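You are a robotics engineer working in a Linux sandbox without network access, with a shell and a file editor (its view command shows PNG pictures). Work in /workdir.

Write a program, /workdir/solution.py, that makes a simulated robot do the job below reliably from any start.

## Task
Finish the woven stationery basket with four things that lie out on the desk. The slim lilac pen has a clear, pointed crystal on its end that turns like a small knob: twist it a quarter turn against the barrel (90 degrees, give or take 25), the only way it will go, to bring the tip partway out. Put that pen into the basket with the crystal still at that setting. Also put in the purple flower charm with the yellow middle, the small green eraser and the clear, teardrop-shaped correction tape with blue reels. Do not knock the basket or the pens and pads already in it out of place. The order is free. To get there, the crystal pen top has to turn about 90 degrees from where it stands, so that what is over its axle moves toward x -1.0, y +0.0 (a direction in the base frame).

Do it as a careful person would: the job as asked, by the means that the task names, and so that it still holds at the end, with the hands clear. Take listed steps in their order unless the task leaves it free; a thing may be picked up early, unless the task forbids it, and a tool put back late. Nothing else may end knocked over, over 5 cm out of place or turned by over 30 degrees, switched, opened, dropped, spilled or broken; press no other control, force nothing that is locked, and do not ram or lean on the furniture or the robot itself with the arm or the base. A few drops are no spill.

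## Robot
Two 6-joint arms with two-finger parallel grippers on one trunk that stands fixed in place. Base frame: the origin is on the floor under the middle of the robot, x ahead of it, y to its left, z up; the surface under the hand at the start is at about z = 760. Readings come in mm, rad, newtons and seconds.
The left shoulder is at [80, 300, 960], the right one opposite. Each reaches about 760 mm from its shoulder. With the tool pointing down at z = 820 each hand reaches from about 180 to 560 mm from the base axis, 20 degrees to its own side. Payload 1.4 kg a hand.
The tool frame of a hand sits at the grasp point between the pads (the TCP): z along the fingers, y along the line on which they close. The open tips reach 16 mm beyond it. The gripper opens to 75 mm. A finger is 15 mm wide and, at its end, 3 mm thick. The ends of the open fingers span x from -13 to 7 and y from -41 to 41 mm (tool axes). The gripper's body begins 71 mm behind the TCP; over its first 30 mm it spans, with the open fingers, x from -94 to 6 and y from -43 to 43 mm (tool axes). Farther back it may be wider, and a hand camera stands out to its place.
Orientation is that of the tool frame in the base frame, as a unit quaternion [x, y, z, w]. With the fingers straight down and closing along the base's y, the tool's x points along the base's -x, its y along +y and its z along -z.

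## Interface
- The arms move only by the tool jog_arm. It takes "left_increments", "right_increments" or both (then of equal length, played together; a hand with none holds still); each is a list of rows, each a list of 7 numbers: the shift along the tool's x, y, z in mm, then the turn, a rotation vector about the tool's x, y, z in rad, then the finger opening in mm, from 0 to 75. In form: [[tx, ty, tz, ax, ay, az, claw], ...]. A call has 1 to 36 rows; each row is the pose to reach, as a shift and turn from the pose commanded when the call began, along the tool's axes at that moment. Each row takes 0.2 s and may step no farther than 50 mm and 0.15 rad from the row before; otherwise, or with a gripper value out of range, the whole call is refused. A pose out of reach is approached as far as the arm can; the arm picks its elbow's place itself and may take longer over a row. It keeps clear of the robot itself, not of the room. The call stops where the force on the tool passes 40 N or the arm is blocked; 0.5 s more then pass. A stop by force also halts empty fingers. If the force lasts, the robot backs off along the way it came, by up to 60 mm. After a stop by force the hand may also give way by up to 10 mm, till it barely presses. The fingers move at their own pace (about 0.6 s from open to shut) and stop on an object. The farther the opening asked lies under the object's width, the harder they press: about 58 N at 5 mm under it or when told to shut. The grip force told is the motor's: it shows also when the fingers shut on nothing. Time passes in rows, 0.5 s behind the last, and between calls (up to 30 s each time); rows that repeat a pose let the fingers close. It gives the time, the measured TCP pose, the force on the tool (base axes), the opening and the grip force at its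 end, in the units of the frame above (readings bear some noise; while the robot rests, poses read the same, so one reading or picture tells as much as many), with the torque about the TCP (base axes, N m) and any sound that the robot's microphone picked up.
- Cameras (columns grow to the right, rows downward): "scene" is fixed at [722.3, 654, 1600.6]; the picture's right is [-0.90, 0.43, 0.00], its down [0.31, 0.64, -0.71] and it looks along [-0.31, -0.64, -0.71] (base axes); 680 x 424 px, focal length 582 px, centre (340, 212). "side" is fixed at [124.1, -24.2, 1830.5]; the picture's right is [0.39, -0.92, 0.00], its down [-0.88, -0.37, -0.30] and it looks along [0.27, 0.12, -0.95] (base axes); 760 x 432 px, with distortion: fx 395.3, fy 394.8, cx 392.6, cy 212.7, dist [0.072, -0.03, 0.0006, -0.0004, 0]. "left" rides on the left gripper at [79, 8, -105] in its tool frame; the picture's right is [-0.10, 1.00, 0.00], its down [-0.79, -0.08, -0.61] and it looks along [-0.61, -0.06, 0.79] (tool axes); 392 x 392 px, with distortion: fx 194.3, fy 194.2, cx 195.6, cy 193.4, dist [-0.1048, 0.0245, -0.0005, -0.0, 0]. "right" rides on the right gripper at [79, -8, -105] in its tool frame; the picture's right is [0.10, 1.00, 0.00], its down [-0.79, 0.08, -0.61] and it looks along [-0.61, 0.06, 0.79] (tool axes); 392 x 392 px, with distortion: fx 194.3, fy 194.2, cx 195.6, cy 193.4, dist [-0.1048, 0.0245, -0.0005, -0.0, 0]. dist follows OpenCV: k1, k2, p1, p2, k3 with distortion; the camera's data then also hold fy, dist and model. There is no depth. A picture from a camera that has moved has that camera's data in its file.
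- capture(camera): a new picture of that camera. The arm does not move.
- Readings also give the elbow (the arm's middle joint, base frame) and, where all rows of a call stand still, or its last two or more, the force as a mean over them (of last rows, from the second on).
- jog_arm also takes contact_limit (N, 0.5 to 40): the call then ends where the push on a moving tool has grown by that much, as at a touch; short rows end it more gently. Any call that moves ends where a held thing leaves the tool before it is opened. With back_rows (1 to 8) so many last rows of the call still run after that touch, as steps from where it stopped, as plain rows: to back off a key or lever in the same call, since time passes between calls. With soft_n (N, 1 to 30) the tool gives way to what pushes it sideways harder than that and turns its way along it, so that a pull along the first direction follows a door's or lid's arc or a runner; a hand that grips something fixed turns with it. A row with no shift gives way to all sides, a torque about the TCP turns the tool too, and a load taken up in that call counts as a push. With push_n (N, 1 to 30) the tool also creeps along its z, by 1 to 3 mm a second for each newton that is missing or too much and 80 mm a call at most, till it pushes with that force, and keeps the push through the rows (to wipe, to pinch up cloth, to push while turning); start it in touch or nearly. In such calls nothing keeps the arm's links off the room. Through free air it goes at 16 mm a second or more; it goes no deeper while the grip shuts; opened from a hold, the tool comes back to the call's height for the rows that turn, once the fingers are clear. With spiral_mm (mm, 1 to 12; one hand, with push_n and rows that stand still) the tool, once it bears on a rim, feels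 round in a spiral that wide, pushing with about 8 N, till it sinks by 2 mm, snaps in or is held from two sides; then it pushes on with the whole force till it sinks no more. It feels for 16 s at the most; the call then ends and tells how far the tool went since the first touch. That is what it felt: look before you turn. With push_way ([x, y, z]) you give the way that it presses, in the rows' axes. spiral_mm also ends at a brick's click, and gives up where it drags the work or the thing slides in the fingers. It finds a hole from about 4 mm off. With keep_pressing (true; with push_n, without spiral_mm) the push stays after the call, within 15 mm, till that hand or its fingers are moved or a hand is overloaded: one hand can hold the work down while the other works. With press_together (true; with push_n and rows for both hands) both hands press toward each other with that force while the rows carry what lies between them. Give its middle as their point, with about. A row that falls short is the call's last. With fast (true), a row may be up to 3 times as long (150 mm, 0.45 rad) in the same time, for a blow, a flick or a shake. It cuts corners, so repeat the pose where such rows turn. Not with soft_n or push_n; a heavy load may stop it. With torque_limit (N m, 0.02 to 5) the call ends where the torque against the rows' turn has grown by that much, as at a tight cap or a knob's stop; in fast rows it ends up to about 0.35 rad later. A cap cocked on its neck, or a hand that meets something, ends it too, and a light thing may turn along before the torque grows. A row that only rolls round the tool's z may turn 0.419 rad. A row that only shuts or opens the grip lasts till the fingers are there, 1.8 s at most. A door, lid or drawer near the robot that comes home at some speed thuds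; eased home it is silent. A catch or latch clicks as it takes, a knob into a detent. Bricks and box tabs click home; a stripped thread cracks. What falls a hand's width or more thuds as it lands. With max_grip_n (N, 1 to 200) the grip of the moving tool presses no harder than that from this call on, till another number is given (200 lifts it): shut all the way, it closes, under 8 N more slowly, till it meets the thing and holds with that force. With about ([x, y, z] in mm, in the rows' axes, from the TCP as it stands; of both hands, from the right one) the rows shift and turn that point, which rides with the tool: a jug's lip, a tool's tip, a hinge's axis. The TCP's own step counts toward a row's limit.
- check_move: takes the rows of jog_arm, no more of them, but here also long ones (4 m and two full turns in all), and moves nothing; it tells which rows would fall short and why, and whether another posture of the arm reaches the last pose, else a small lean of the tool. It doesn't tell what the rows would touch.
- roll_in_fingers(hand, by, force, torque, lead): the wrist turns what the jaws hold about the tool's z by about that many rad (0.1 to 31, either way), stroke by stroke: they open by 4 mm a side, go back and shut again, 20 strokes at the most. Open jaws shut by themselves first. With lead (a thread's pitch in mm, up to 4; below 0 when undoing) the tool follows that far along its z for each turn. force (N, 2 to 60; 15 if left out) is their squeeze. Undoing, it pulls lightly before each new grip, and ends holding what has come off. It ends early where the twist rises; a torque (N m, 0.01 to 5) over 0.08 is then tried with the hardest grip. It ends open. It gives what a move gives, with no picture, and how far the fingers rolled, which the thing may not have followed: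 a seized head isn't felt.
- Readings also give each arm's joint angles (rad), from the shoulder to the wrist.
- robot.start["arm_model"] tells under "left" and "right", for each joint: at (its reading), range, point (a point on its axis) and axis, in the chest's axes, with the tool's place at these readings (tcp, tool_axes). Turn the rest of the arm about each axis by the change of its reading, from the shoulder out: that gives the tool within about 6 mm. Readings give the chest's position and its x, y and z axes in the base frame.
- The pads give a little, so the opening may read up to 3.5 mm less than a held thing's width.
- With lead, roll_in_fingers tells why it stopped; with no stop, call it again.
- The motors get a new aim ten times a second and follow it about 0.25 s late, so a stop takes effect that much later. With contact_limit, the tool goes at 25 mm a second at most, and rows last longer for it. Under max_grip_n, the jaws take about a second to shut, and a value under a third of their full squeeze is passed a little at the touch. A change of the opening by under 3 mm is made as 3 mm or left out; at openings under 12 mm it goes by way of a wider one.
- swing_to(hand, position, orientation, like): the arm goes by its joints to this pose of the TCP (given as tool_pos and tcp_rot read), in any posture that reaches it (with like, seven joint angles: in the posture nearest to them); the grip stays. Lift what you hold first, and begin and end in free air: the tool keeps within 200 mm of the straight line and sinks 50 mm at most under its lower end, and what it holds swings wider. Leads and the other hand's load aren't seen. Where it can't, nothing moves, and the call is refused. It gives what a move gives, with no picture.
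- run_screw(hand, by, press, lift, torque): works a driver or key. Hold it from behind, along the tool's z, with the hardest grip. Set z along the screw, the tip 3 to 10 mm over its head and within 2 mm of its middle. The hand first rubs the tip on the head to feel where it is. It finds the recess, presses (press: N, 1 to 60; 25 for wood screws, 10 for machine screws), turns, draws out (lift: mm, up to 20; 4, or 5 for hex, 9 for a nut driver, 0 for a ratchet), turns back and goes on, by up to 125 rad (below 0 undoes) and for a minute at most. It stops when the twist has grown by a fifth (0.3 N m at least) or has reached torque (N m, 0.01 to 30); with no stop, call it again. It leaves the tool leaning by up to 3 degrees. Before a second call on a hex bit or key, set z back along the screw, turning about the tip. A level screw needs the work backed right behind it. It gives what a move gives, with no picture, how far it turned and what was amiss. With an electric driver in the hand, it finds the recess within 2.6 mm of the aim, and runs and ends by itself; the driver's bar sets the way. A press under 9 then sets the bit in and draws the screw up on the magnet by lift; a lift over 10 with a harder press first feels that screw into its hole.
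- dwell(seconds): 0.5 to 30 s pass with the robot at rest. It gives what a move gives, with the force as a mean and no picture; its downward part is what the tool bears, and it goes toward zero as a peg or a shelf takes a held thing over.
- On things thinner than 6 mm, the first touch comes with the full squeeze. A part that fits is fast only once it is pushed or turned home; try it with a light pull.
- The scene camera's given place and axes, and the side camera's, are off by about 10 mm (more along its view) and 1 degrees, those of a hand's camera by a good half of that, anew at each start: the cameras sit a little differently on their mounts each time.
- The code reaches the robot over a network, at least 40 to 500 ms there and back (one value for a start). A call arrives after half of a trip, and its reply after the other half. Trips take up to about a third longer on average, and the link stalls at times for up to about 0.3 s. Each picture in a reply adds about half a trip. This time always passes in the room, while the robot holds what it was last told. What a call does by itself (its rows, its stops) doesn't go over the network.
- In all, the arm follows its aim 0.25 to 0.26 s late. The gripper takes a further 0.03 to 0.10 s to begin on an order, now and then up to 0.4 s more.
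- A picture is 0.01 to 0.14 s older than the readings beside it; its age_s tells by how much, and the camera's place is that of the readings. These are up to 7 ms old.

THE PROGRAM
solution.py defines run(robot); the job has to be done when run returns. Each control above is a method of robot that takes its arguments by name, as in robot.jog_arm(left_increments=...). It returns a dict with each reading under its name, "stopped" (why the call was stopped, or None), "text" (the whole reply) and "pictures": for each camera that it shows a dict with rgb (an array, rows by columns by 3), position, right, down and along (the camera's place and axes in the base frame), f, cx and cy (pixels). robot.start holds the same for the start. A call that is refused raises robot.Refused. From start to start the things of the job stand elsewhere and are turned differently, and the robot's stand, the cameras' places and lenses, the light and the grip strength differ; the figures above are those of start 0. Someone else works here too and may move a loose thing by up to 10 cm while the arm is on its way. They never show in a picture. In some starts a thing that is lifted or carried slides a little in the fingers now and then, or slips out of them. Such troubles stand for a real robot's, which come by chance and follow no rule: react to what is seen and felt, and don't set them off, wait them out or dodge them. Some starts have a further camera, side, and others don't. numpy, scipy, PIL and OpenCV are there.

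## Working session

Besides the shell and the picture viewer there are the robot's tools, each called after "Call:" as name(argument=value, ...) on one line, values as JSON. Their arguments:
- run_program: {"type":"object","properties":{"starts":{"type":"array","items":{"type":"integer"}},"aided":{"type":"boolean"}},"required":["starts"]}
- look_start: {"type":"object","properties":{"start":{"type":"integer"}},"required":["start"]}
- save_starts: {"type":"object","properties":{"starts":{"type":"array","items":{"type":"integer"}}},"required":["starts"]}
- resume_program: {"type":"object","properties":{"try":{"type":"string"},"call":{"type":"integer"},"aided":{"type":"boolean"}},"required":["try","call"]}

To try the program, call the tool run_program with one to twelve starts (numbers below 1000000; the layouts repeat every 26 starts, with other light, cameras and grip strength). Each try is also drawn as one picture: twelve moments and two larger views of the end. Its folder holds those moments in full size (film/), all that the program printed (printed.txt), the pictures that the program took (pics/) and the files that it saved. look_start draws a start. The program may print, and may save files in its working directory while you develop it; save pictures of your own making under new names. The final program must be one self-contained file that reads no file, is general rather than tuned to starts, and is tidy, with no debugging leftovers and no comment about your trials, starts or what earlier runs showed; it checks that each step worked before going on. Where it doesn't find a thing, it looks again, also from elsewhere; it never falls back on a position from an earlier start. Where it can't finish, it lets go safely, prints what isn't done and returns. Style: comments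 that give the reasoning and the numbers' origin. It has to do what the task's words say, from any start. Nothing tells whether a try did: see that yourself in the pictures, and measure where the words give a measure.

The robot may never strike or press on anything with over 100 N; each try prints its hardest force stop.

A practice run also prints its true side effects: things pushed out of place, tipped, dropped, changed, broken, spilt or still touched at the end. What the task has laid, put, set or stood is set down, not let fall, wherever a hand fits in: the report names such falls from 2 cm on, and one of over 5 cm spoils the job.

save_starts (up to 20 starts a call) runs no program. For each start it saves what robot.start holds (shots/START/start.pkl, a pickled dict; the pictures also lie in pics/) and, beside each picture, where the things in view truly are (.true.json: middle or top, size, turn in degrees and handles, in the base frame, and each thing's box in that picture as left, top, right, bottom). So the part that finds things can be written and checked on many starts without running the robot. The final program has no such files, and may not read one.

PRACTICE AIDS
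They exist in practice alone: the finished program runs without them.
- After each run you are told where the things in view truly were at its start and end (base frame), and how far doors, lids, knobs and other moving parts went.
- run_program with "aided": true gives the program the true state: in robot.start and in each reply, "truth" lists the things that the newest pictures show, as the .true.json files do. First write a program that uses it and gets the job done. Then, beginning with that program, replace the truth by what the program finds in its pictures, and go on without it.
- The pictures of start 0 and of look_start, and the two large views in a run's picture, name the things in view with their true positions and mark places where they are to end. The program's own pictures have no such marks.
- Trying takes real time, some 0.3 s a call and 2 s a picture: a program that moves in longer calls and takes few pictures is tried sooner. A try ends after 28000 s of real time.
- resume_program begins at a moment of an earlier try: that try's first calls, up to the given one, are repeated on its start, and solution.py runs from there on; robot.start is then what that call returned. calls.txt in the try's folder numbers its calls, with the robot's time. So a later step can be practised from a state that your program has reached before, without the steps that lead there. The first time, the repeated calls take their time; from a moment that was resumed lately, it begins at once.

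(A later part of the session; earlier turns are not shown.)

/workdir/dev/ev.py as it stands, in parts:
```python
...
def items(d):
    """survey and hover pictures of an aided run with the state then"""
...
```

Call:
run_program(starts=[104,105,106,107,108,109,110,111,112,113,114,115])

```text
start 104: the program ran to its end; ended at 478 s after 278 calls; force stops 0; side effects: none; picture: runs/024_start104/film.png
truly, at the start (base frame, mm): lilac crystal pen middle [330.0, -23.0, 764.0], turned 0.0 degrees; crystal pen top middle [331.0, -111.0, 766.0], turned to 0.0 degrees (shut 0.0, open 180.0); woven basket middle [683.0, 45.0, 809.0], turned -90.0 degrees; flower charm middle [303.0, 321.0, 766.0], turned -164.0 degrees; marbled eraser middle [233.0, 302.0, 765.0], turned -163.0 degrees; correction tape middle [397.0, -177.0, 766.0], turned -134.0 degrees; correction tape takeup reel middle [398.0, -179.0, 765.0], turned to 0.0 degrees (shut 0.0, open 360.0); correction tape supply reel middle [385.0, -166.0, 765.0], turned to 0.0 degrees (shut 0.0, open 360.0); floral pocket mirror middle [541.0, 205.0, 765.0], turned -130.0 degrees; order pad middle [585.0, 390.0, 764.0], turned -86.0 degrees; grey floral bag clip lever middle [570.0, 118.0, 781.0], turned to -0.0 degrees (shut 0.0, open 20.0); lemon print bag clip lever middle [577.0, 82.0, 781.0], turned to -0.0 degrees (shut 0.0, open 20.0); pink flower magnet middle [638.0, 148.0, 783.0], turned -90.0 degrees; cream note card middle [540.0, 540.0, 761.0], turned -90.0 degrees; lemon print bag clip middle [580.0, 83.0, 775.0], turned -69.0 degrees; yellow flower magnet middle [636.0, 124.0, 783.0], turned -90.0 degrees
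truly, at the end (base frame, mm): lilac crystal pen middle [591.0, 15.0, 781.0], turned 130.0 degrees; crystal pen top middle [667.0, 55.0, 803.0], turned to 125.4 degrees (shut 0.0, open 180.0); woven basket middle [683.0, 45.0, 809.0], turned -90.0 degrees; flower charm middle [638.0, 59.0, 781.0], turned -122.0 degrees; marbled eraser middle [620.0, 7.0, 781.0], turned -35.0 degrees; correction tape middle [694.0, 63.0, 780.0], turned -175.0 degrees; order pad middle [585.0, 390.0, 764.0], turned -86.0 degrees; cream note card middle [540.0, 540.0, 761.0], turned -90.0 degrees; floral pocket mirror middle [541.0, 205.0, 765.0], turned -130.0 degrees; blue card offcut middle [610.0, -570.0, 760.0], turned -28.0 degrees; green note card middle [640.0, 540.0, 761.0], turned -90.0 degrees; paper flower middle [590.0, 635.0, 760.0], turned -80.0 degrees; grey floral bag clip lever middle [569.0, 118.0, 781.0], turned to -0.0 degrees (shut 0.0, open 20.0); box lid middle [570.0, -710.0, 857.0], turned -90.0 degrees; gift box middle [570.0, -710.0, 808.0], turned -90.0 degrees; pink flower magnet middle [638.0, 148.0, 783.0], turned -90.0 degrees
truly, parts that move: crystal pen top turns from 0 (shut) to 180 (open) degrees: 0 at the start, 0 to 125.4 on the way, 125.4 at the end; correction tape takeup reel turns from 0 (shut) to 360 (open) degrees: 0 at the start, 0 to 0 on the way, 0 at the end; correction tape supply reel turns from 0 (shut) to 360 (open) degrees: 0 at the start, -0.1 to 0 on the way, -0.1 at the end; grey floral bag clip lever turns from 0 (shut) to 20 (open) degrees: -0 at the start, -0 to -0 on the way, -0 at the end; lemon print bag clip lever turns from 0 (shut) to 20 (open) degrees: -0 at the start, -0 to -0 on the way, -0 at the end; label maker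 power key slides from 0 (shut) to 2 (open) mm: -0 at the start, -0 to -0 on the way, -0 at the end; biscuit clip lever turns from 0 (shut) to 16 (open) degrees: -0 at the start, -0 to -0 on the way, -0 at the end; ink pad lid turns from 0 (shut) to 178 (open) degrees: -0 at the start, -0 to -0 on the way, -0 at the end

start 105: the program ran to its end; ended at 463 s after 257 calls; force stops 0; side effects: none; picture: runs/024_start105/film.png
truly, at the start (base frame, mm): lilac crystal pen middle [380.0, -123.0, 764.0], turned 0.0 degrees; crystal pen top middle [381.0, -211.0, 766.0], turned to 0.0 degrees (shut 0.0, open 180.0); woven basket middle [733.0, -55.0, 809.0], turned -90.0 degrees; flower charm middle [346.0, 139.0, 766.0], turned -50.0 degrees; marbled eraser middle [368.0, 222.0, 765.0], turned -150.0 degrees; correction tape middle [378.0, -339.0, 766.0], turned 71.0 degrees; correction tape takeup reel middle [376.0, -338.0, 765.0], turned to -0.0 degrees (shut 0.0, open 360.0); correction tape supply reel middle [394.0, -345.0, 765.0], turned to -0.0 degrees (shut 0.0, open 360.0); cream note card middle [590.0, 440.0, 761.0], turned -90.0 degrees; order pad middle [635.0, 290.0, 764.0], turned -86.0 degrees; floral pocket mirror middle [591.0, 105.0, 765.0], turned -130.0 degrees; long marker cap middle [621.0, -118.0, 775.0], turned 83.0 degrees; white pencil middle [675.0, -113.0, 774.0], turned 83.0 degrees; green note card middle [690.0, 440.0, 761.0], turned -90.0 degrees; black twin marker middle [686.0, -126.0, 775.0], turned 83.0 degrees; paper flower middle [640.0, 535.0, 760.0], turned -80.0 degrees
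truly, at the end (base frame, mm): lilac crystal pen middle [757.0, -47.0, 790.0], turned -172.0 degrees; crystal pen top middle [740.0, 39.0, 785.0], turned to 90.7 degrees (shut 0.0, open 180.0); woven basket middle [727.0, -54.0, 809.0], turned -89.0 degrees; flower charm middle [707.0, -31.0, 776.0], turned 125.0 degrees; marbled eraser middle [687.0, -53.0, 785.0], turned 2.0 degrees; correction tape middle [703.0, -105.0, 788.0], turned -165.0 degrees; cream note card middle [590.0, 440.0, 761.0], turned -90.0 degrees; order pad middle [635.0, 290.0, 764.0], turned -86.0 degrees; ink pad lid middle [584.0, 630.0, 775.0], turned to -0.0 degrees (shut 0.0, open 178.0); paper flower middle [640.0, 535.0, 760.0], turned -80.0 degrees; ink pad middle [584.0, 630.0, 767.0], turned -90.0 degrees; green note card middle [690.0, 440.0, 761.0], turned -90.0 degrees; long marker cap middle [617.0, -118.0, 775.0], turned 83.0 degrees; floral pocket mirror middle [591.0, 105.0, 765.0], turned -130.0 degrees
truly, parts that move: crystal pen top turns from 0 (shut) to 180 (open) degrees: 0 at the start, 0 to 90.7 on the way, 90.7 at the end; correction tape takeup reel turns from 0 (shut) to 360 (open) degrees: -0 at the start, -0 to -0 on the way, 0 at the end; correction tape supply reel turns from 0 (shut) to 360 (open) degrees: -0 at the start, -0 to -0 on the way, 0 at the end; ink pad lid turns from 0 (shut) to 178 (open) degrees: -0 at the start, -0 to -0 on the way, -0 at the end; grey floral bag clip lever turns from 0 (shut) to 20 (open) degrees: -0 at the start, -0 to -0 on the way, -0 at the end; lemon print bag clip lever turns from 0 (shut) to 20 (open) degrees: -0 at the start, -0 to -0 on the way, -0 at the end; tie-dye memo pad cover turns from 0 (shut) to 190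 (open) degrees: -0 at the start, -0 to -0 on the way, -0 at the end; rainbow pocket notebook cover turns from 0 (shut) to 175 (open) degrees: -0 at the start, -0 to -0 on the way, -0 at the end

start 106: the program ran to its end; ended at 447 s after 271 calls; force stops 0; side effects: none; picture: runs/024_start106/film.png
truly, at the start (base frame, mm): lilac crystal pen middle [330.0, -73.0, 764.0], turned 0.0 degrees; crystal pen top middle [331.0, -161.0, 766.0], turned to 0.0 degrees (shut 0.0, open 180.0); woven basket middle [683.0, -5.0, 809.0], turned -90.0 degrees; flower charm middle [413.0, 100.0, 766.0], turned -6.0 degrees; marbled eraser middle [363.0, 289.0, 765.0], turned 91.0 degrees; correction tape middle [298.0, -381.0, 766.0], turned 145.0 degrees; correction tape supply reel middle [307.0, -367.0, 765.0], turned to -0.0 degrees (shut 0.0, open 360.0); correction tape takeup reel middle [297.0, -382.0, 765.0], turned to -0.0 degrees (shut 0.0, open 360.0); order pad middle [585.0, 340.0, 764.0], turned -86.0 degrees; floral pocket mirror middle [541.0, 155.0, 765.0], turned -130.0 degrees; cream note card middle [540.0, 490.0, 761.0], turned -90.0 degrees; long marker cap middle [571.0, -68.0, 775.0], turned 83.0 degrees; grey floral bag clip lever middle [570.0, 68.0, 781.0], turned to -0.0 degrees (shut 0.0, open 20.0); grey floral bag clip middle [572.0, 70.0, 775.0], turned -55.0 degrees; empty tape core middle [700.0, -300.0, 767.0], turned -90.0 degrees; pink flower magnet middle [638.0, 98.0, 783.0], turned -90.0 degrees
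truly, at the end (base frame, mm): lilac crystal pen middle [645.0, -93.0, 784.0], turned 4.0 degrees; crystal pen top middle [635.0, -6.0, 787.0], turned to 89.6 degrees (shut 0.0, open 180.0); woven basket middle [683.0, -5.0, 809.0], turned -90.0 degrees; flower charm middle [667.0, -45.0, 783.0], turned 173.0 degrees; marbled eraser middle [653.0, 2.0, 782.0], turned 168.0 degrees; correction tape middle [700.0, 15.0, 783.0], turned -171.0 degrees; cream note card middle [540.0, 490.0, 761.0], turned -90.0 degrees; order pad middle [585.0, 340.0, 764.0], turned -86.0 degrees; paper flower middle [590.0, 585.0, 760.0], turned -80.0 degrees; floral pocket mirror middle [541.0, 155.0, 765.0], turned -130.0 degrees; green note card middle [640.0, 490.0, 761.0], turned -90.0 degrees; ink pad lid middle [534.0, 680.0, 775.0], turned to -0.0 degrees (shut 0.0, open 178.0); ink pad middle [534.0, 680.0, 767.0], turned -90.0 degrees; blue card offcut middle [610.0, -620.0, 760.0], turned -28.0 degrees; empty tape core middle [700.0, -300.0, 767.0], turned -90.0 degrees; label maker power key middle [737.0, -442.0, 801.0], slid to -0.0 (shut 0.0, open 2.0)
truly, parts that move: crystal pen top turns from 0 (shut) to 180 (open) degrees: 0 at the start, 0 to 89.6 on the way, 89.6 at the end; correction tape supply reel turns from 0 (shut) to 360 (open) degrees: -0 at the start, -0 to -0 on the way, -0 at the end; correction tape takeup reel turns from 0 (shut) to 360 (open) degrees: -0 at the start, -0 to -0 on the way, -0 at the end; grey floral bag clip lever turns from 0 (shut) to 20 (open) degrees: -0 at the start, -0 to -0 on the way, -0 at the end; ink pad lid turns from 0 (shut) to 178 (open) degrees: -0 at the start, -0 to -0 on the way, -0 at the end; lemon print bag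 clip lever turns from 0 (shut) to 20 (open) degrees: -0 at the start, -0 to -0 on the way, -0 at the end; biscuit clip lever turns from 0 (shut) to 16 (open) degrees: -0 at the start, -0 to -0 on the way, -0 at the end; tie-dye memo pad cover turns from 0 (shut) to 190 (open) degrees: -0 at the start, -0 to -0 on the way, -0 at the end

start 107: the program ran to its end; ended at 472 s after 256 calls; force stops 0; side effects: none; picture: runs/024_start107/film.png
truly, at the start (base frame, mm): lilac crystal pen middle [380.0, -123.0, 764.0], turned 0.0 degrees; crystal pen top middle [381.0, -211.0, 766.0], turned to 0.0 degrees (shut 0.0, open 180.0); woven basket middle [733.0, -55.0, 809.0], turned -90.0 degrees; flower charm middle [315.0, 45.0, 766.0], turned 166.0 degrees; marbled eraser middle [519.0, 318.0, 765.0], turned -25.0 degrees; correction tape middle [458.0, -453.0, 766.0], turned -155.0 degrees; correction tape supply reel middle [450.0, -438.0, 765.0], turned to -0.0 degrees (shut 0.0, open 360.0); correction tape takeup reel middle [458.0, -455.0, 765.0], turned to -0.0 degrees (shut 0.0, open 360.0); cream note card middle [590.0, 440.0, 761.0], turned -90.0 degrees; order pad middle [635.0, 290.0, 764.0], turned -86.0 degrees; floral pocket mirror middle [591.0, 105.0, 765.0], turned -130.0 degrees; long marker cap middle [621.0, -118.0, 775.0], turned 83.0 degrees; white pencil middle [675.0, -113.0, 774.0], turned 83.0 degrees; green note card middle [690.0, 440.0, 761.0], turned -90.0 degrees; black twin marker middle [686.0, -126.0, 775.0], turned 83.0 degrees; paper flower middle [640.0, 535.0, 760.0], turned -80.0 degrees
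truly, at the end (base frame, mm): lilac crystal pen middle [739.0, -43.0, 785.0], turned -177.0 degrees; crystal pen top middle [734.0, 44.0, 784.0], turned to 89.5 degrees (shut 0.0, open 180.0); woven basket middle [726.0, -54.0, 809.0], turned -89.0 degrees; flower charm middle [696.0, -33.0, 776.0], turned 128.0 degrees; marbled eraser middle [686.0, -50.0, 787.0], turned -16.0 degrees; correction tape middle [734.0, -99.0, 787.0], turned 37.0 degrees; cream note card middle [590.0, 440.0, 761.0], turned -90.0 degrees; order pad middle [635.0, 290.0, 764.0], turned -86.0 degrees; ink pad lid middle [584.0, 630.0, 775.0], turned to -0.0 degrees (shut 0.0, open 178.0); paper flower middle [640.0, 535.0, 760.0], turned -80.0 degrees; ink pad middle [584.0, 630.0, 767.0], turned -90.0 degrees; green note card middle [690.0, 440.0, 761.0], turned -90.0 degrees; long marker cap middle [616.0, -120.0, 775.0], turned 84.0 degrees; floral pocket mirror middle [591.0, 105.0, 765.0], turned -130.0 degrees
truly, parts that move: crystal pen top turns from 0 (shut) to 180 (open) degrees: 0 at the start, 0 to 89.5 on the way, 89.5 at the end; correction tape supply reel turns from 0 (shut) to 360 (open) degrees: -0 at the start, -0 to 0.5 on the way, 0.1 at the end; correction tape takeup reel turns from 0 (shut) to 360 (open) degrees: -0 at the start, -0 to -0 on the way, -0 at the end; ink pad lid turns from 0 (shut) to 178 (open) degrees: -0 at the start, -0 to -0 on the way, -0 at the end; grey floral bag clip lever turns from 0 (shut) to 20 (open) degrees: -0 at the start, -0 to -0 on the way, -0 at the end; lemon print bag clip lever turns from 0 (shut) to 20 (open) degrees: -0 at the start, -0 to -0 on the way, -0 at the end; label maker power key slides from 0 (shut) to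 2 (open) mm: -0 at the start, -0 to -0 on the way, -0 at the end; label maker print key slides from 0 (shut) to 2 (open) mm: -0 at the start, -0 to -0 on the way, -0 at the end

start 108: the program ran to its end; ended at 518 s after 290 calls; force stops 0; side effects: none; picture: runs/024_start108/film.png
truly, at the start (base frame, mm): lilac crystal pen middle [380.0, -73.0, 764.0], turned 0.0 degrees; crystal pen top middle [381.0, -161.0, 766.0], turned to 0.0 degrees (shut 0.0, open 180.0); woven basket middle [733.0, -5.0, 809.0], turned -90.0 degrees; flower charm middle [393.0, 236.0, 766.0], turned -97.0 degrees; marbled eraser middle [359.0, 310.0, 765.0], turned 172.0 degrees; correction tape middle [317.0, -379.0, 766.0], turned 12.0 degrees; correction tape takeup reel middle [317.0, -377.0, 765.0], turned to -0.0 degrees (shut 0.0, open 360.0); correction tape supply reel middle [321.0, -396.0, 765.0], turned to -0.0 degrees (shut 0.0, open 360.0); order pad middle [635.0, 340.0, 764.0], turned -86.0 degrees; floral pocket mirror middle [591.0, 155.0, 765.0], turned -130.0 degrees; cream note card middle [590.0, 490.0, 761.0], turned -90.0 degrees; grey floral bag clip lever middle [620.0, 68.0, 781.0], turned to -0.0 degrees (shut 0.0, open 20.0); long marker cap middle [621.0, -68.0, 775.0], turned 83.0 degrees; pink flower magnet middle [688.0, 98.0, 783.0], turned -90.0 degrees; lemon print bag clip lever middle [627.0, 32.0, 781.0], turned to -0.0 degrees (shut 0.0, open 20.0); green note card middle [690.0, 490.0, 761.0], turned -90.0 degrees
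truly, at the end (base frame, mm): lilac crystal pen middle [656.0, -25.0, 786.0], turned 46.0 degrees; crystal pen top middle [717.0, -88.0, 785.0], turned to 92.3 degrees (shut 0.0, open 180.0); woven basket middle [733.0, -5.0, 809.0], turned -90.0 degrees; flower charm middle [719.0, -49.0, 781.0], turned -51.0 degrees; marbled eraser middle [760.0, 38.0, 787.0], turned -29.0 degrees; correction tape middle [747.0, 12.0, 779.0], turned 42.0 degrees; cream note card middle [590.0, 490.0, 761.0], turned -90.0 degrees; order pad middle [635.0, 340.0, 764.0], turned -86.0 degrees; floral pocket mirror middle [591.0, 155.0, 765.0], turned -130.0 degrees; green note card middle [690.0, 490.0, 761.0], turned -90.0 degrees; blue card offcut middle [660.0, -620.0, 760.0], turned -28.0 degrees
truly, parts that move: crystal pen top turns from 0 (shut) to 180 (open) degrees: 0 at the start, 0 to 92.3 on the way, 92.3 at the end; correction tape takeup reel turns from 0 (shut) to 360 (open) degrees: -0 at the start, -0 to 0.1 on the way, 0.1 at the end; correction tape supply reel turns from 0 (shut) to 360 (open) degrees: -0 at the start, -0 to 0.6 on the way, 0.6 at the end; grey floral bag clip lever turns from 0 (shut) to 20 (open) degrees: -0 at the start, -0 to -0 on the way, -0 at the end; lemon print bag clip lever turns from 0 (shut) to 20 (open) degrees: -0 at the start, -0 to -0 on the way, -0 at the end; ink pad lid turns from 0 (shut) to 178 (open) degrees: -0 at the start, -0 to -0 on the way, -0 at the end; tie-dye memo pad cover turns from 0 (shut) to 190 (open) degrees: -0 at the start, -0 to -0 on the way, -0 at the end; label maker power key slides from 0 (shut) to 2 (open) mm: -0 at the start, -0 to -0 on the way, -0 at the end
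Trouble: stopped in row 6 (left hand): the held thing left the tool; the commanded pose is now the measured one.

start 109: the program ran to its end; ended at 429 s after 261 calls; force stops 0; side effects: none; picture: runs/024_start109/film.png
truly, at the start (base frame, mm): lilac crystal pen middle [330.0, -73.0, 764.0], turned 0.0 degrees; crystal pen top middle [331.0, -161.0, 766.0], turned to 0.0 degrees (shut 0.0, open 180.0); woven basket middle [683.0, -5.0, 809.0], turned -90.0 degrees; flower charm middle [307.0, 184.0, 766.0], turned 171.0 degrees; marbled eraser middle [375.0, 364.0, 765.0], turned 154.0 degrees; correction tape middle [433.0, -319.0, 766.0], turned -119.0 degrees; correction tape supply reel middle [418.0, -311.0, 765.0], turned to -0.0 degrees (shut 0.0, open 360.0); correction tape takeup reel middle [434.0, -320.0, 765.0], turned to -0.0 degrees (shut 0.0, open 360.0); order pad middle [585.0, 340.0, 764.0], turned -86.0 degrees; floral pocket mirror middle [541.0, 155.0, 765.0], turned -130.0 degrees; cream note card middle [540.0, 490.0, 761.0], turned -90.0 degrees; grey floral bag clip lever middle [570.0, 68.0, 781.0], turned to -0.0 degrees (shut 0.0, open 20.0); long marker cap middle [571.0, -68.0, 775.0], turned 83.0 degrees; empty tape core middle [700.0, -300.0, 767.0], turned -90.0 degrees; pink flower magnet middle [638.0, 98.0, 783.0], turned -90.0 degrees; green note card middle [640.0, 490.0, 761.0], turned -90.0 degrees
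truly, at the end (base frame, mm): lilac crystal pen middle [707.0, 4.0, 785.0], turned 6.0 degrees; crystal pen top middle [717.0, -83.0, 785.0], turned to 89.2 degrees (shut 0.0, open 180.0); woven basket middle [683.0, -5.0, 809.0], turned -90.0 degrees; flower charm middle [665.0, -46.0, 783.0], turned -110.0 degrees; marbled eraser middle [640.0, -10.0, 786.0], turned 157.0 degrees; correction tape middle [699.0, 17.0, 775.0], turned -154.0 degrees; cream note card middle [540.0, 490.0, 761.0], turned -90.0 degrees; order pad middle [585.0, 340.0, 764.0], turned -86.0 degrees; floral pocket mirror middle [541.0, 155.0, 765.0], turned -130.0 degrees; paper flower middle [590.0, 585.0, 760.0], turned -80.0 degrees; green note card middle [640.0, 490.0, 761.0], turned -90.0 degrees; ink pad lid middle [534.0, 680.0, 775.0], turned to -0.0 degrees (shut 0.0, open 178.0); ink pad middle [534.0, 680.0, 767.0], turned -90.0 degrees; blue card offcut middle [610.0, -620.0, 760.0], turned -28.0 degrees; empty tape core middle [700.0, -300.0, 767.0], turned -90.0 degrees; label maker power key middle [737.0, -442.0, 801.0], slid to -0.0 (shut 0.0, open 2.0)
truly, parts that move: crystal pen top turns from 0 (shut) to 180 (open) degrees: 0 at the start, 0 to 89.2 on the way, 89.2 at the end; correction tape supply reel turns from 0 (shut) to 360 (open) degrees: -0 at the start, -0 to -0 on the way, 0 at the end; correction tape takeup reel turns from 0 (shut) to 360 (open) degrees: -0 at the start, -0 to -0 on the way, 0 at the end; grey floral bag clip lever turns from 0 (shut) to 20 (open) degrees: -0 at the start, -0 to -0 on the way, -0 at the end; ink pad lid turns from 0 (shut) to 178 (open) degrees: -0 at the start, -0 to -0 on the way, -0 at the end; lemon print bag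 clip lever turns from 0 (shut) to 20 (open) degrees: -0 at the start, -0 to -0 on the way, -0 at the end; biscuit clip lever turns from 0 (shut) to 16 (open) degrees: -0 at the start, -0 to -0 on the way, -0 at the end; tie-dye memo pad cover turns from 0 (shut) to 190 (open) degrees: -0 at the start, -0 to -0 on the way, -0 at the end

start 110: the program ran to its end; ended at 467 s after 260 calls; force stops 0; side effects: none; picture: runs/024_start110/film.png
truly, at the start (base frame, mm): lilac crystal pen middle [330.0, -73.0, 764.0], turned 0.0 degrees; crystal pen top middle [331.0, -161.0, 766.0], turned to 0.0 degrees (shut 0.0, open 180.0); woven basket middle [683.0, -5.0, 809.0], turned -90.0 degrees; flower charm middle [286.0, 86.0, 766.0], turned 87.0 degrees; marbled eraser middle [397.0, 274.0, 765.0], turned 163.0 degrees; correction tape middle [426.0, -418.0, 766.0], turned -140.0 degrees; correction tape supply reel middle [415.0, -405.0, 765.0], turned to -0.0 degrees (shut 0.0, open 360.0); correction tape takeup reel middle [427.0, -419.0, 765.0], turned to -0.0 degrees (shut 0.0, open 360.0); order pad middle [585.0, 340.0, 764.0], turned -86.0 degrees; floral pocket mirror middle [541.0, 155.0, 765.0], turned -130.0 degrees; cream note card middle [540.0, 490.0, 761.0], turned -90.0 degrees; grey floral bag clip lever middle [570.0, 68.0, 781.0], turned to -0.0 degrees (shut 0.0, open 20.0); long marker cap middle [571.0, -68.0, 775.0], turned 83.0 degrees; grey floral bag clip middle [572.0, 70.0, 775.0], turned -55.0 degrees; empty tape core middle [700.0, -300.0, 767.0], turned -90.0 degrees; pink flower magnet middle [638.0, 98.0, 783.0], turned -90.0 degrees
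truly, at the end (base frame, mm): lilac crystal pen middle [653.0, -9.0, 787.0], turned 31.0 degrees; crystal pen top middle [698.0, -84.0, 785.0], turned to 94.4 degrees (shut 0.0, open 180.0); woven basket middle [683.0, -5.0, 809.0], turned -90.0 degrees; flower charm middle [614.0, -35.0, 783.0], turned 42.0 degrees; marbled eraser middle [674.0, 15.0, 782.0], turned -45.0 degrees; correction tape middle [703.0, 14.0, 786.0], turned -165.0 degrees; order pad middle [585.0, 340.0, 764.0], turned -86.0 degrees; green note card middle [640.0, 490.0, 761.0], turned -90.0 degrees; floral pocket mirror middle [541.0, 155.0, 765.0], turned -130.0 degrees; blue card offcut middle [610.0, -620.0, 760.0], turned -28.0 degrees; empty tape core middle [700.0, -300.0, 767.0], turned -90.0 degrees; label maker power key middle [737.0, -442.0, 801.0], slid to -0.0 (shut 0.0, open 2.0); grey floral bag clip lever middle [569.0, 68.0, 781.0], turned to -0.0 degrees (shut 0.0, open 20.0); label maker print key middle [737.0, -498.0, 801.0], slid to -0.0 (shut 0.0, open 2.0); box lid middle [570.0, -760.0, 857.0], turned -90.0 degrees; grey floral bag clip middle [571.0, 70.0, 775.0], turned -55.0 degrees
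truly, parts that move: crystal pen top turns from 0 (shut) to 180 (open) degrees: 0 at the start, 0 to 94.4 on the way, 94.4 at the end; correction tape supply reel turns from 0 (shut) to 360 (open) degrees: -0 at the start, -0 to -0 on the way, 0 at the end; correction tape takeup reel turns from 0 (shut) to 360 (open) degrees: -0 at the start, -0 to -0 on the way, 0 at the end; grey floral bag clip lever turns from 0 (shut) to 20 (open) degrees: -0 at the start, -0 to -0 on the way, -0 at the end; ink pad lid turns from 0 (shut) to 178 (open) degrees: -0 at the start, -0 to -0 on the way, -0 at the end; lemon print bag clip lever turns from 0 (shut) to 20 (open) degrees: -0 at the start, -0 to -0 on the way, -0 at the end; label maker power key slides from 0 (shut) to 2 (open) mm: -0 at the start, -0 to -0 on the way, -0 at the end; label maker print key slides from 0 (shut) to 2 (open) mm: -0 at the start, -0 to -0 on the way, -0 at the end

start 111: the program ran to its end; ended at 463 s after 259 calls; force stops 0; side effects: none; picture: runs/024_start111/film.png
truly, at the start (base frame, mm): lilac crystal pen middle [330.0, -73.0, 764.0], turned 0.0 degrees; crystal pen top middle [331.0, -161.0, 766.0], turned to 0.0 degrees (shut 0.0, open 180.0); woven basket middle [683.0, -5.0, 809.0], turned -90.0 degrees; flower charm middle [417.0, 62.0, 766.0], turned -173.0 degrees; marbled eraser middle [437.0, 173.0, 765.0], turned -57.0 degrees; correction tape middle [366.0, -421.0, 766.0], turned -98.0 degrees; correction tape takeup reel middle [368.0, -422.0, 765.0], turned to -0.0 degrees (shut 0.0, open 360.0); correction tape supply reel middle [349.0, -419.0, 765.0], turned to -0.0 degrees (shut 0.0, open 360.0); order pad middle [585.0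, 340.0, 764.0], turned -86.0 degrees; floral pocket mirror middle [541.0, 155.0, 765.0], turned -130.0 degrees; cream note card middle [540.0, 490.0, 761.0], turned -90.0 degrees; grey floral bag clip lever middle [570.0, 68.0, 781.0], turned to -0.0 degrees (shut 0.0, open 20.0); long marker cap middle [571.0, -68.0, 775.0], turned 83.0 degrees; grey floral bag clip middle [572.0, 70.0, 775.0], turned -55.0 degrees; empty tape core middle [700.0, -300.0, 767.0], turned -90.0 degrees; pink flower magnet middle [638.0, 98.0, 783.0], turned -90.0 degrees
truly, at the end (base frame, mm): lilac crystal pen middle [686.0, -16.0, 787.0], turned -156.0 degrees; crystal pen top middle [717.0, -98.0, 784.0], turned to 91.5 degrees (shut 0.0, open 180.0); woven basket middle [683.0, -5.0, 809.0], turned -90.0 degrees; flower charm middle [642.0, -44.0, 783.0], turned -19.0 degrees; marbled eraser middle [621.0, -17.0, 787.0], turned -29.0 degrees; correction tape middle [703.0, 16.0, 775.0], turned -165.0 degrees; order pad middle [585.0, 340.0, 764.0], turned -86.0 degrees; floral pocket mirror middle [541.0, 155.0, 765.0], turned -130.0 degrees; green note card middle [640.0, 490.0, 761.0], turned -90.0 degrees; blue card offcut middle [610.0, -620.0, 760.0], turned -28.0 degrees; empty tape core middle [700.0, -300.0, 767.0], turned -90.0 degrees; label maker power key middle [737.0, -442.0, 801.0], slid to -0.0 (shut 0.0, open 2.0); long marker cap middle [571.0, -73.0, 775.0], turned 84.0 degrees; grey floral bag clip lever middle [569.0, 68.0, 781.0], turned to -0.0 degrees (shut 0.0, open 20.0); label maker print key middle [737.0, -498.0, 801.0], slid to -0.0 (shut 0.0, open 2.0); grey floral bag clip middle [571.0, 70.0, 775.0], turned -55.0 degrees
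truly, parts that move: crystal pen top turns from 0 (shut) to 180 (open) degrees: 0 at the start, 0 to 91.5 on the way, 91.5 at the end; correction tape takeup reel turns from 0 (shut) to 360 (open) degrees: -0 at the start, -0 to -0 on the way, -0 at the end; correction tape supply reel turns from 0 (shut) to 360 (open) degrees: -0 at the start, -0 to -0 on the way, -0 at the end; grey floral bag clip lever turns from 0 (shut) to 20 (open) degrees: -0 at the start, -0 to -0 on the way, -0 at the end; ink pad lid turns from 0 (shut) to 178 (open) degrees: -0 at the start, -0 to -0 on the way, -0 at the end; lemon print bag clip lever turns from 0 (shut) to 20 (open) degrees: -0 at the start, -0 to -0 on the way, -0 at the end; label maker power key slides from 0 (shut) to 2 (open) mm: -0 at the start, -0 to -0 on the way, -0 at the end; biscuit clip lever turns from 0 (shut) to 16 (open) degrees: -0 at the start, -0 to -0 on the way, -0 at the end

start 112: the program ran to its end; ended at 539 s after 285 calls; force stops 0; side effects: none; picture: runs/024_start112/film.png
truly, at the start (base frame, mm): lilac crystal pen middle [330.0, -73.0, 764.0], turned 0.0 degrees; crystal pen top middle [331.0, -161.0, 766.0], turned to 0.0 degrees (shut 0.0, open 180.0); woven basket middle [683.0, -5.0, 809.0], turned -90.0 degrees; flower charm middle [387.0, 87.0, 766.0], turned -113.0 degrees; marbled eraser middle [308.0, 364.0, 765.0], turned 39.0 degrees; correction tape middle [275.0, -277.0, 766.0], turned -136.0 degrees; correction tape takeup reel middle [276.0, -278.0, 765.0], turned to -0.0 degrees (shut 0.0, open 360.0); correction tape supply reel middle [263.0, -265.0, 765.0], turned to -0.0 degrees (shut 0.0, open 360.0); order pad middle [585.0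, 340.0, 764.0], turned -86.0 degrees; floral pocket mirror middle [541.0, 155.0, 765.0], turned -130.0 degrees; cream note card middle [540.0, 490.0, 761.0], turned -90.0 degrees; grey floral bag clip lever middle [570.0, 68.0, 781.0], turned to -0.0 degrees (shut 0.0, open 20.0); long marker cap middle [571.0, -68.0, 775.0], turned 83.0 degrees; grey floral bag clip middle [572.0, 70.0, 775.0], turned -55.0 degrees; empty tape core middle [700.0, -300.0, 767.0], turned -90.0 degrees; pink flower magnet middle [638.0, 98.0, 783.0], turned -90.0 degrees
truly, at the end (base frame, mm): lilac crystal pen middle [651.0, -2.0, 791.0], turned -52.0 degrees; crystal pen top middle [698.0, -77.0, 787.0], turned to 90.4 degrees (shut 0.0, open 180.0); woven basket middle [683.0, -5.0, 809.0], turned -90.0 degrees; flower charm middle [608.0, -20.0, 789.0], turned -96.0 degrees; marbled eraser middle [653.0, 23.0, 779.0], turned -43.0 degrees; correction tape middle [693.0, 23.0, 786.0], turned -151.0 degrees; cream note card middle [540.0, 490.0, 761.0], turned -90.0 degrees; order pad middle [585.0, 340.0, 764.0], turned -86.0 degrees; paper flower middle [590.0, 585.0, 760.0], turned -80.0 degrees; floral pocket mirror middle [541.0, 155.0, 765.0], turned -130.0 degrees; green note card middle [640.0, 490.0, 761.0], turned -90.0 degrees; ink pad lid middle [534.0, 680.0, 775.0], turned to -0.0 degrees (shut 0.0, open 178.0); ink pad middle [534.0, 680.0, 767.0], turned -90.0 degrees; blue card offcut middle [610.0, -620.0, 760.0], turned -28.0 degrees; empty tape core middle [700.0, -300.0, 767.0], turned -90.0 degrees; label maker power key middle [737.0, -442.0, 801.0], slid to -0.0 (shut 0.0, open 2.0)
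truly, parts that move: crystal pen top turns from 0 (shut) to 180 (open) degrees: 0 at the start, 0 to 90.4 on the way, 90.4 at the end; correction tape takeup reel turns from 0 (shut) to 360 (open) degrees: -0 at the start, -0 to -0 on the way, 0 at the end; correction tape supply reel turns from 0 (shut) to 360 (open) degrees: -0 at the start, -0 to -0 on the way, 0 at the end; grey floral bag clip lever turns from 0 (shut) to 20 (open) degrees: -0 at the start, -0 to -0 on the way, -0 at the end; ink pad lid turns from 0 (shut) to 178 (open) degrees: -0 at the start, -0 to -0 on the way, -0 at the end; lemon print bag clip lever turns from 0 (shut) to 20 (open) degrees: -0 at the start, -0 to -0 on the way, -0 at the end; biscuit clip lever turns from 0 (shut) to 16 (open) degrees: -0 at the start, -0 to -0 on the way, -0 at the end; rainbow pocket notebook cover turns from 0 (shut) to 175 (open) degrees: -0 at the start, -0 to -0 on the way, -0 at the end

start 113: the program ran to its end; ended at 528 s after 280 calls; force stops 0; side effects: none; picture: runs/024_start113/film.png
truly, at the start (base frame, mm): lilac crystal pen middle [330.0, -23.0, 764.0], turned 0.0 degrees; crystal pen top middle [331.0, -111.0, 766.0], turned to 0.0 degrees (shut 0.0, open 180.0); woven basket middle [683.0, 45.0, 809.0], turned -90.0 degrees; flower charm middle [382.0, 132.0, 766.0], turned -23.0 degrees; marbled eraser middle [411.0, 350.0, 765.0], turned 19.0 degrees; correction tape middle [258.0, -240.0, 766.0], turned 11.0 degrees; correction tape supply reel middle [262.0, -257.0, 765.0], turned to -0.0 degrees (shut 0.0, open 360.0); correction tape takeup reel middle [258.0, -238.0, 765.0], turned to -0.0 degrees (shut 0.0, open 360.0); floral pocket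 mirror middle [541.0, 205.0, 765.0], turned -130.0 degrees; order pad middle [585.0, 390.0, 764.0], turned -86.0 degrees; grey floral bag clip lever middle [570.0, 118.0, 781.0], turned to -0.0 degrees (shut 0.0, open 20.0); grey floral bag clip middle [572.0, 120.0, 775.0], turned -55.0 degrees; lemon print bag clip lever middle [577.0, 82.0, 781.0], turned to -0.0 degrees (shut 0.0, open 20.0); pink flower magnet middle [638.0, 148.0, 783.0], turned -90.0 degrees; lemon print bag clip middle [580.0, 83.0, 775.0], turned -69.0 degrees; cream note card middle [540.0, 540.0, 761.0], turned -90.0 degrees
truly, at the end (base frame, mm): lilac crystal pen middle [586.0, 9.0, 783.0], turned 123.0 degrees; crystal pen top middle [657.0, 59.0, 790.0], turned to 92.8 degrees (shut 0.0, open 180.0); woven basket middle [683.0, 45.0, 809.0], turned -90.0 degrees; flower charm middle [656.0, 5.0, 781.0], turned 22.0 degrees; marbled eraser middle [624.0, 7.0, 782.0], turned 171.0 degrees; correction tape middle [658.0, -37.0, 786.0], turned -115.0 degrees; order pad middle [585.0, 390.0, 764.0], turned -86.0 degrees; cream note card middle [540.0, 540.0, 761.0], turned -90.0 degrees; floral pocket mirror middle [541.0, 205.0, 765.0], turned -130.0 degrees; blue card offcut middle [610.0, -570.0, 760.0], turned -28.0 degrees; green note card middle [640.0, 540.0, 761.0], turned -90.0 degrees; paper flower middle [590.0, 635.0, 760.0], turned -80.0 degrees; grey floral bag clip lever middle [569.0, 118.0, 781.0], turned to -0.0 degrees (shut 0.0, open 20.0); grey floral bag clip middle [571.0, 120.0, 775.0], turned -55.0 degrees; box lid middle [570.0, -710.0, 857.0], turned -90.0 degrees; gift box middle [570.0, -710.0, 808.0], turned -90.0 degrees
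truly, parts that move: crystal pen top turns from 0 (shut) to 180 (open) degrees: 0 at the start, 0 to 92.8 on the way, 92.8 at the end; correction tape supply reel turns from 0 (shut) to 360 (open) degrees: -0 at the start, -0 to -0 on the way, -0 at the end; correction tape takeup reel turns from 0 (shut) to 360 (open) degrees: -0 at the start, -0 to -0 on the way, -0 at the end; grey floral bag clip lever turns from 0 (shut) to 20 (open) degrees: -0 at the start, -0 to -0 on the way, -0 at the end; lemon print bag clip lever turns from 0 (shut) to 20 (open) degrees: -0 at the start, -0 to -0 on the way, -0 at the end; label maker power key slides from 0 (shut) to 2 (open) mm: -0 at the start, -0 to -0 on the way, -0 at the end; biscuit clip lever turns from 0 (shut) to 16 (open) degrees: -0 at the start, -0 to -0 on the way, -0 at the end; ink pad lid turns from 0 (shut) to 178 (open) degrees: -0 at the start, -0 to -0 on the way, -0 at the end

start 114: the program ran to its end; ended at 447 s after 258 calls; force stops 0; side effects: none; picture: runs/024_start114/film.png
truly, at the start (base frame, mm): lilac crystal pen middle [380.0, -23.0, 764.0], turned 0.0 degrees; crystal pen top middle [381.0, -111.0, 766.0], turned to 0.0 degrees (shut 0.0, open 180.0); woven basket middle [733.0, 45.0, 809.0], turned -90.0 degrees; flower charm middle [364.0, 198.0, 766.0], turned 40.0 degrees; marbled eraser middle [297.0, 307.0, 765.0], turned 97.0 degrees; correction tape middle [501.0, -280.0, 766.0], turned 46.0 degrees; correction tape takeup reel middle [500.0, -278.0, 765.0], turned to -0.0 degrees (shut 0.0, open 360.0); correction tape supply reel middle [513.0, -291.0, 765.0], turned to -0.0 degrees (shut 0.0, open 360.0); floral pocket mirror middle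 [591.0, 205.0, 765.0], turned -130.0 degrees; order pad middle [635.0, 390.0, 764.0], turned -86.0 degrees; grey floral bag clip lever middle [620.0, 118.0, 781.0], turned to -0.0 degrees (shut 0.0, open 20.0); grey floral bag clip middle [622.0, 120.0, 775.0], turned -55.0 degrees; lemon print bag clip lever middle [627.0, 82.0, 781.0], turned to -0.0 degrees (shut 0.0, open 20.0); cream note card middle [590.0, 540.0, 761.0], turned -90.0 degrees; lemon print bag clip middle [630.0, 83.0, 775.0], turned -69.0 degrees; pink flower magnet middle [688.0, 148.0, 783.0], turned -90.0 degrees
truly, at the end (base frame, mm): lilac crystal pen middle [676.0, -1.0, 787.0], turned 136.0 degrees; crystal pen top middle [723.0, 72.0, 799.0], turned to 87.1 degrees (shut 0.0, open 180.0); woven basket middle [733.0, 45.0, 809.0], turned -90.0 degrees; flower charm middle [733.0, 63.0, 776.0], turned 126.0 degrees; marbled eraser middle [712.0, 50.0, 786.0], turned 166.0 degrees; correction tape middle [733.0, -1.0, 786.0], turned -141.0 degrees; cream note card middle [590.0, 540.0, 761.0], turned -90.0 degrees; order pad middle [635.0, 390.0, 764.0], turned -86.0 degrees; floral pocket mirror middle [591.0, 205.0, 765.0], turned -130.0 degrees; blue card offcut middle [660.0, -570.0, 760.0], turned -28.0 degrees; green note card middle [690.0, 540.0, 761.0], turned -90.0 degrees; paper flower middle [640.0, 635.0, 760.0], turned -80.0 degrees; grey floral bag clip lever middle [619.0, 118.0, 781.0], turned to -0.0 degrees (shut 0.0, open 20.0); box lid middle [620.0, -710.0, 857.0], turned -90.0 degrees; grey floral bag clip middle [621.0, 120.0, 775.0], turned -55.0 degrees; ink pad lid middle [584.0, 730.0, 775.0], turned to -0.0 degrees (shut 0.0, open 178.0)
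truly, parts that move: crystal pen top turns from 0 (shut) to 180 (open) degrees: 0 at the start, 0 to 87.1 on the way, 87.1 at the end; correction tape takeup reel turns from 0 (shut) to 360 (open) degrees: -0 at the start, -0 to -0 on the way, 0 at the end; correction tape supply reel turns from 0 (shut) to 360 (open) degrees: -0 at the start, -0 to -0 on the way, 0 at the end; grey floral bag clip lever turns from 0 (shut) to 20 (open) degrees: -0 at the start, -0 to -0 on the way, -0 at the end; lemon print bag clip lever turns from 0 (shut) to 20 (open) degrees: -0 at the start, -0 to -0 on the way, -0 at the end; label maker power key slides from 0 (shut) to 2 (open) mm: -0 at the start, -0 to -0 on the way, -0 at the end; ink pad lid turns from 0 (shut) to 178 (open) degrees: -0 at the start, -0 to -0 on the way, -0 at the end; tie-dye memo pad cover turns from 0 (shut) to 190 (open) degrees: -0 at the start, -0 to -0 on the way, -0 at the end

start 115: the program ran to its end; ended at 449 s after 265 calls; force stops 0; side effects: none; picture: runs/024_start115/film.png
truly, at the start (base frame, mm): lilac crystal pen middle [380.0, -23.0, 764.0], turned 0.0 degrees; crystal pen top middle [381.0, -111.0, 766.0], turned to 0.0 degrees (shut 0.0, open 180.0); woven basket middle [733.0, 45.0, 809.0], turned -90.0 degrees; flower charm middle [409.0, 186.0, 766.0], turned 10.0 degrees; marbled eraser middle [492.0, 443.0, 765.0], turned -28.0 degrees; correction tape middle [435.0, -384.0, 766.0], turned 161.0 degrees; correction tape supply reel middle [441.0, -368.0, 765.0], turned to -0.0 degrees (shut 0.0, open 360.0); correction tape takeup reel middle [434.0, -386.0, 765.0], turned to 0.0 degrees (shut 0.0, open 360.0); floral pocket mirror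 middle [591.0, 205.0, 765.0], turned -130.0 degrees; order pad middle [635.0, 390.0, 764.0], turned -86.0 degrees; grey floral bag clip lever middle [620.0, 118.0, 781.0], turned to -0.0 degrees (shut 0.0, open 20.0); grey floral bag clip middle [622.0, 120.0, 775.0], turned -55.0 degrees; cream note card middle [590.0, 540.0, 761.0], turned -90.0 degrees; lemon print bag clip lever middle [627.0, 82.0, 781.0], turned to -0.0 degrees (shut 0.0, open 20.0); lemon print bag clip middle [630.0, 83.0, 775.0], turned -69.0 degrees; pink flower magnet middle [688.0, 148.0, 783.0], turned -90.0 degrees
truly, at the end (base frame, mm): lilac crystal pen middle [737.0, 53.0, 787.0], turned 137.0 degrees; crystal pen top middle [677.0, -11.0, 786.0], turned to 86.6 degrees (shut 0.0, open 180.0); woven basket middle [733.0, 45.0, 809.0], turned -90.0 degrees; flower charm middle [743.0, -4.0, 782.0], turned 88.0 degrees; marbled eraser middle [712.0, 3.0, 782.0], turned -25.0 degrees; correction tape middle [744.0, -50.0, 786.0], turned -115.0 degrees; cream note card middle [590.0, 540.0, 761.0], turned -90.0 degrees; order pad middle [635.0, 390.0, 764.0], turned -86.0 degrees; floral pocket mirror middle [591.0, 205.0, 765.0], turned -130.0 degrees; blue card offcut middle [660.0, -570.0, 760.0], turned -28.0 degrees; green note card middle [690.0, 540.0, 761.0], turned -90.0 degrees; paper flower middle [640.0, 635.0, 760.0], turned -80.0 degrees; grey floral bag clip lever middle [619.0, 118.0, 781.0], turned to -0.0 degrees (shut 0.0, open 20.0); box lid middle [620.0, -710.0, 857.0], turned -90.0 degrees; grey floral bag clip middle [621.0, 120.0, 775.0], turned -55.0 degrees; ink pad lid middle [584.0, 730.0, 775.0], turned to -0.0 degrees (shut 0.0, open 178.0)
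truly, parts that move: crystal pen top turns from 0 (shut) to 180 (open) degrees: 0 at the start, 0 to 86.6 on the way, 86.6 at the end; correction tape supply reel turns from 0 (shut) to 360 (open) degrees: -0 at the start, -0 to -0 on the way, -0 at the end; correction tape takeup reel turns from 0 (shut) to 360 (open) degrees: 0 at the start, 0 to 0 on the way, 0 at the end; grey floral bag clip lever turns from 0 (shut) to 20 (open) degrees: -0 at the start, -0 to -0 on the way, -0 at the end; lemon print bag clip lever turns from 0 (shut) to 20 (open) degrees: -0 at the start, -0 to -0 on the way, -0 at the end; label maker power key slides from 0 (shut) to 2 (open) mm: -0 at the start, -0 to -0 on the way, -0 at the end; ink pad lid turns from 0 (shut) to 178 (open) degrees: -0 at the start, -0 to -0 on the way, -0 at the end; tie-dye memo pad cover turns from 0 (shut) to 190 (open) degrees: -0 at the start, -0 to -0 on the way, -0 at the end
```

```bash
cd /workdir; cp solution.py dev/final_v1.py; ls runs/024_start104 runs/024_start104/film; cat runs/024_start104/printed.txt; sed -n 200,262p runs/024_start104/calls.txt | cut -c1-170
```

```text
runs/024_start104:
calls.txt
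film
film.png
pics
printed.txt
solution.py

runs/024_start104/film:
00_0s.png
01_18s.png
02_42s.png
03_64s.png
04_91s.png
05_117s.png
06_159s.png
07_198s.png
08_250s.png
09_313s.png
10_390s.png
11_478s.png
200 329.8 s jog_arm
201 334.7 s jog_arm
202 335.8 s jog_arm
203 336.0 s capture
204 339.6 s jog_arm
205 339.7 s capture
206 343.2 s jog_arm
207 343.4 s capture
208 347.0 s jog_arm
209 347.1 s capture
210 349.1 s jog_arm
211 350.2 s jog_arm
212 350.3 s capture
213 355.5 s jog_arm
214 356.6 s jog_arm
215 357.6 s jog_arm
216 357.8 s capture
217 362.9 s jog_arm
218 363.1 s capture
219 367.0 s jog_arm
220 370.7 s jog_arm
221 371.8 s jog_arm
222 372.9 s jog_arm
223 375.1 s jog_arm
224 378.0 s jog_arm
225 381.1 s jog_arm
226 384.1 s jog_arm
227 387.2 s jog_arm
228 390.3 s jog_arm
229 392.4 s jog_arm
230 394.3 s jog_arm
231 395.2 s swing_to
232 401.7 s jog_arm
233 403.9 s swing_to
234 409.4 s jog_arm
235 410.4 s jog_arm
236 411.5 s jog_arm
237 413.8 s jog_arm
238 416.8 s jog_arm
239 417.7 s swing_to
240 419.8 s jog_arm
241 422.3 s jog_arm
242 423.9 s jog_arm
243 424.8 s swing_to
244 429.7 s jog_arm
245 430.6 s swing_to
246 432.1 s jog_arm
247 432.2 s capture
248 434.2 s swing_to
249 436.2 s jog_arm
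250 436.4 s capture
251 438.3 s swing_to
252 440.6 s jog_arm
253 440.7 s capture
254 442.7 s swing_to
255 445.0 s jog_arm
256 445.1 s capture
257 447.1 s swing_to
258 451.1 s jog_arm
259 452.0 s swing_to
260 453.5 s jog_arm
261 453.6 s capture
262 455.7 s swing_to
```

View /workdir/runs/024_start104/film.png

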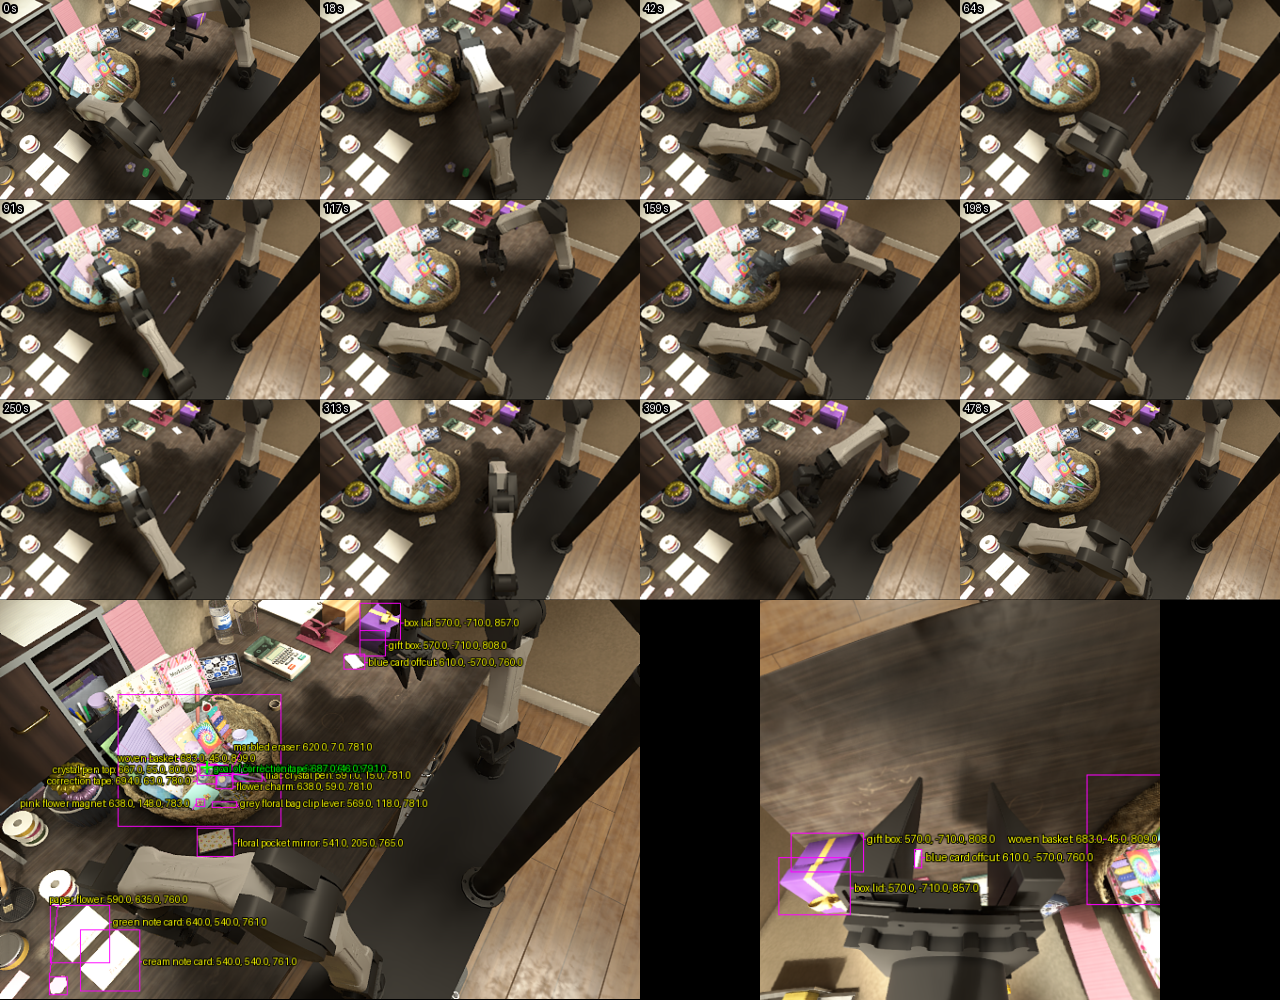

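```bash
cd /workdir; cat > solution.py <<'E'
import numpy as np
def run(robot):
    s=robot.start
    print({k:s[k] for k in s if k.startswith('left_') and 'elbow' not in k})
    seen={}
    for c in ('left','scene'):
        r=robot.capture(camera=c)
        seen.update({t['name']:t for t in r['truth']})
    for n,t in seen.items():
        if any(k in n for k in ('crystal','charm','marbled')) or n=='correction tape': print(n,t['centre'],t.get('now'),t.get('axis'),t.get('foot_top_z'))
E
```

```text
(no output)
```

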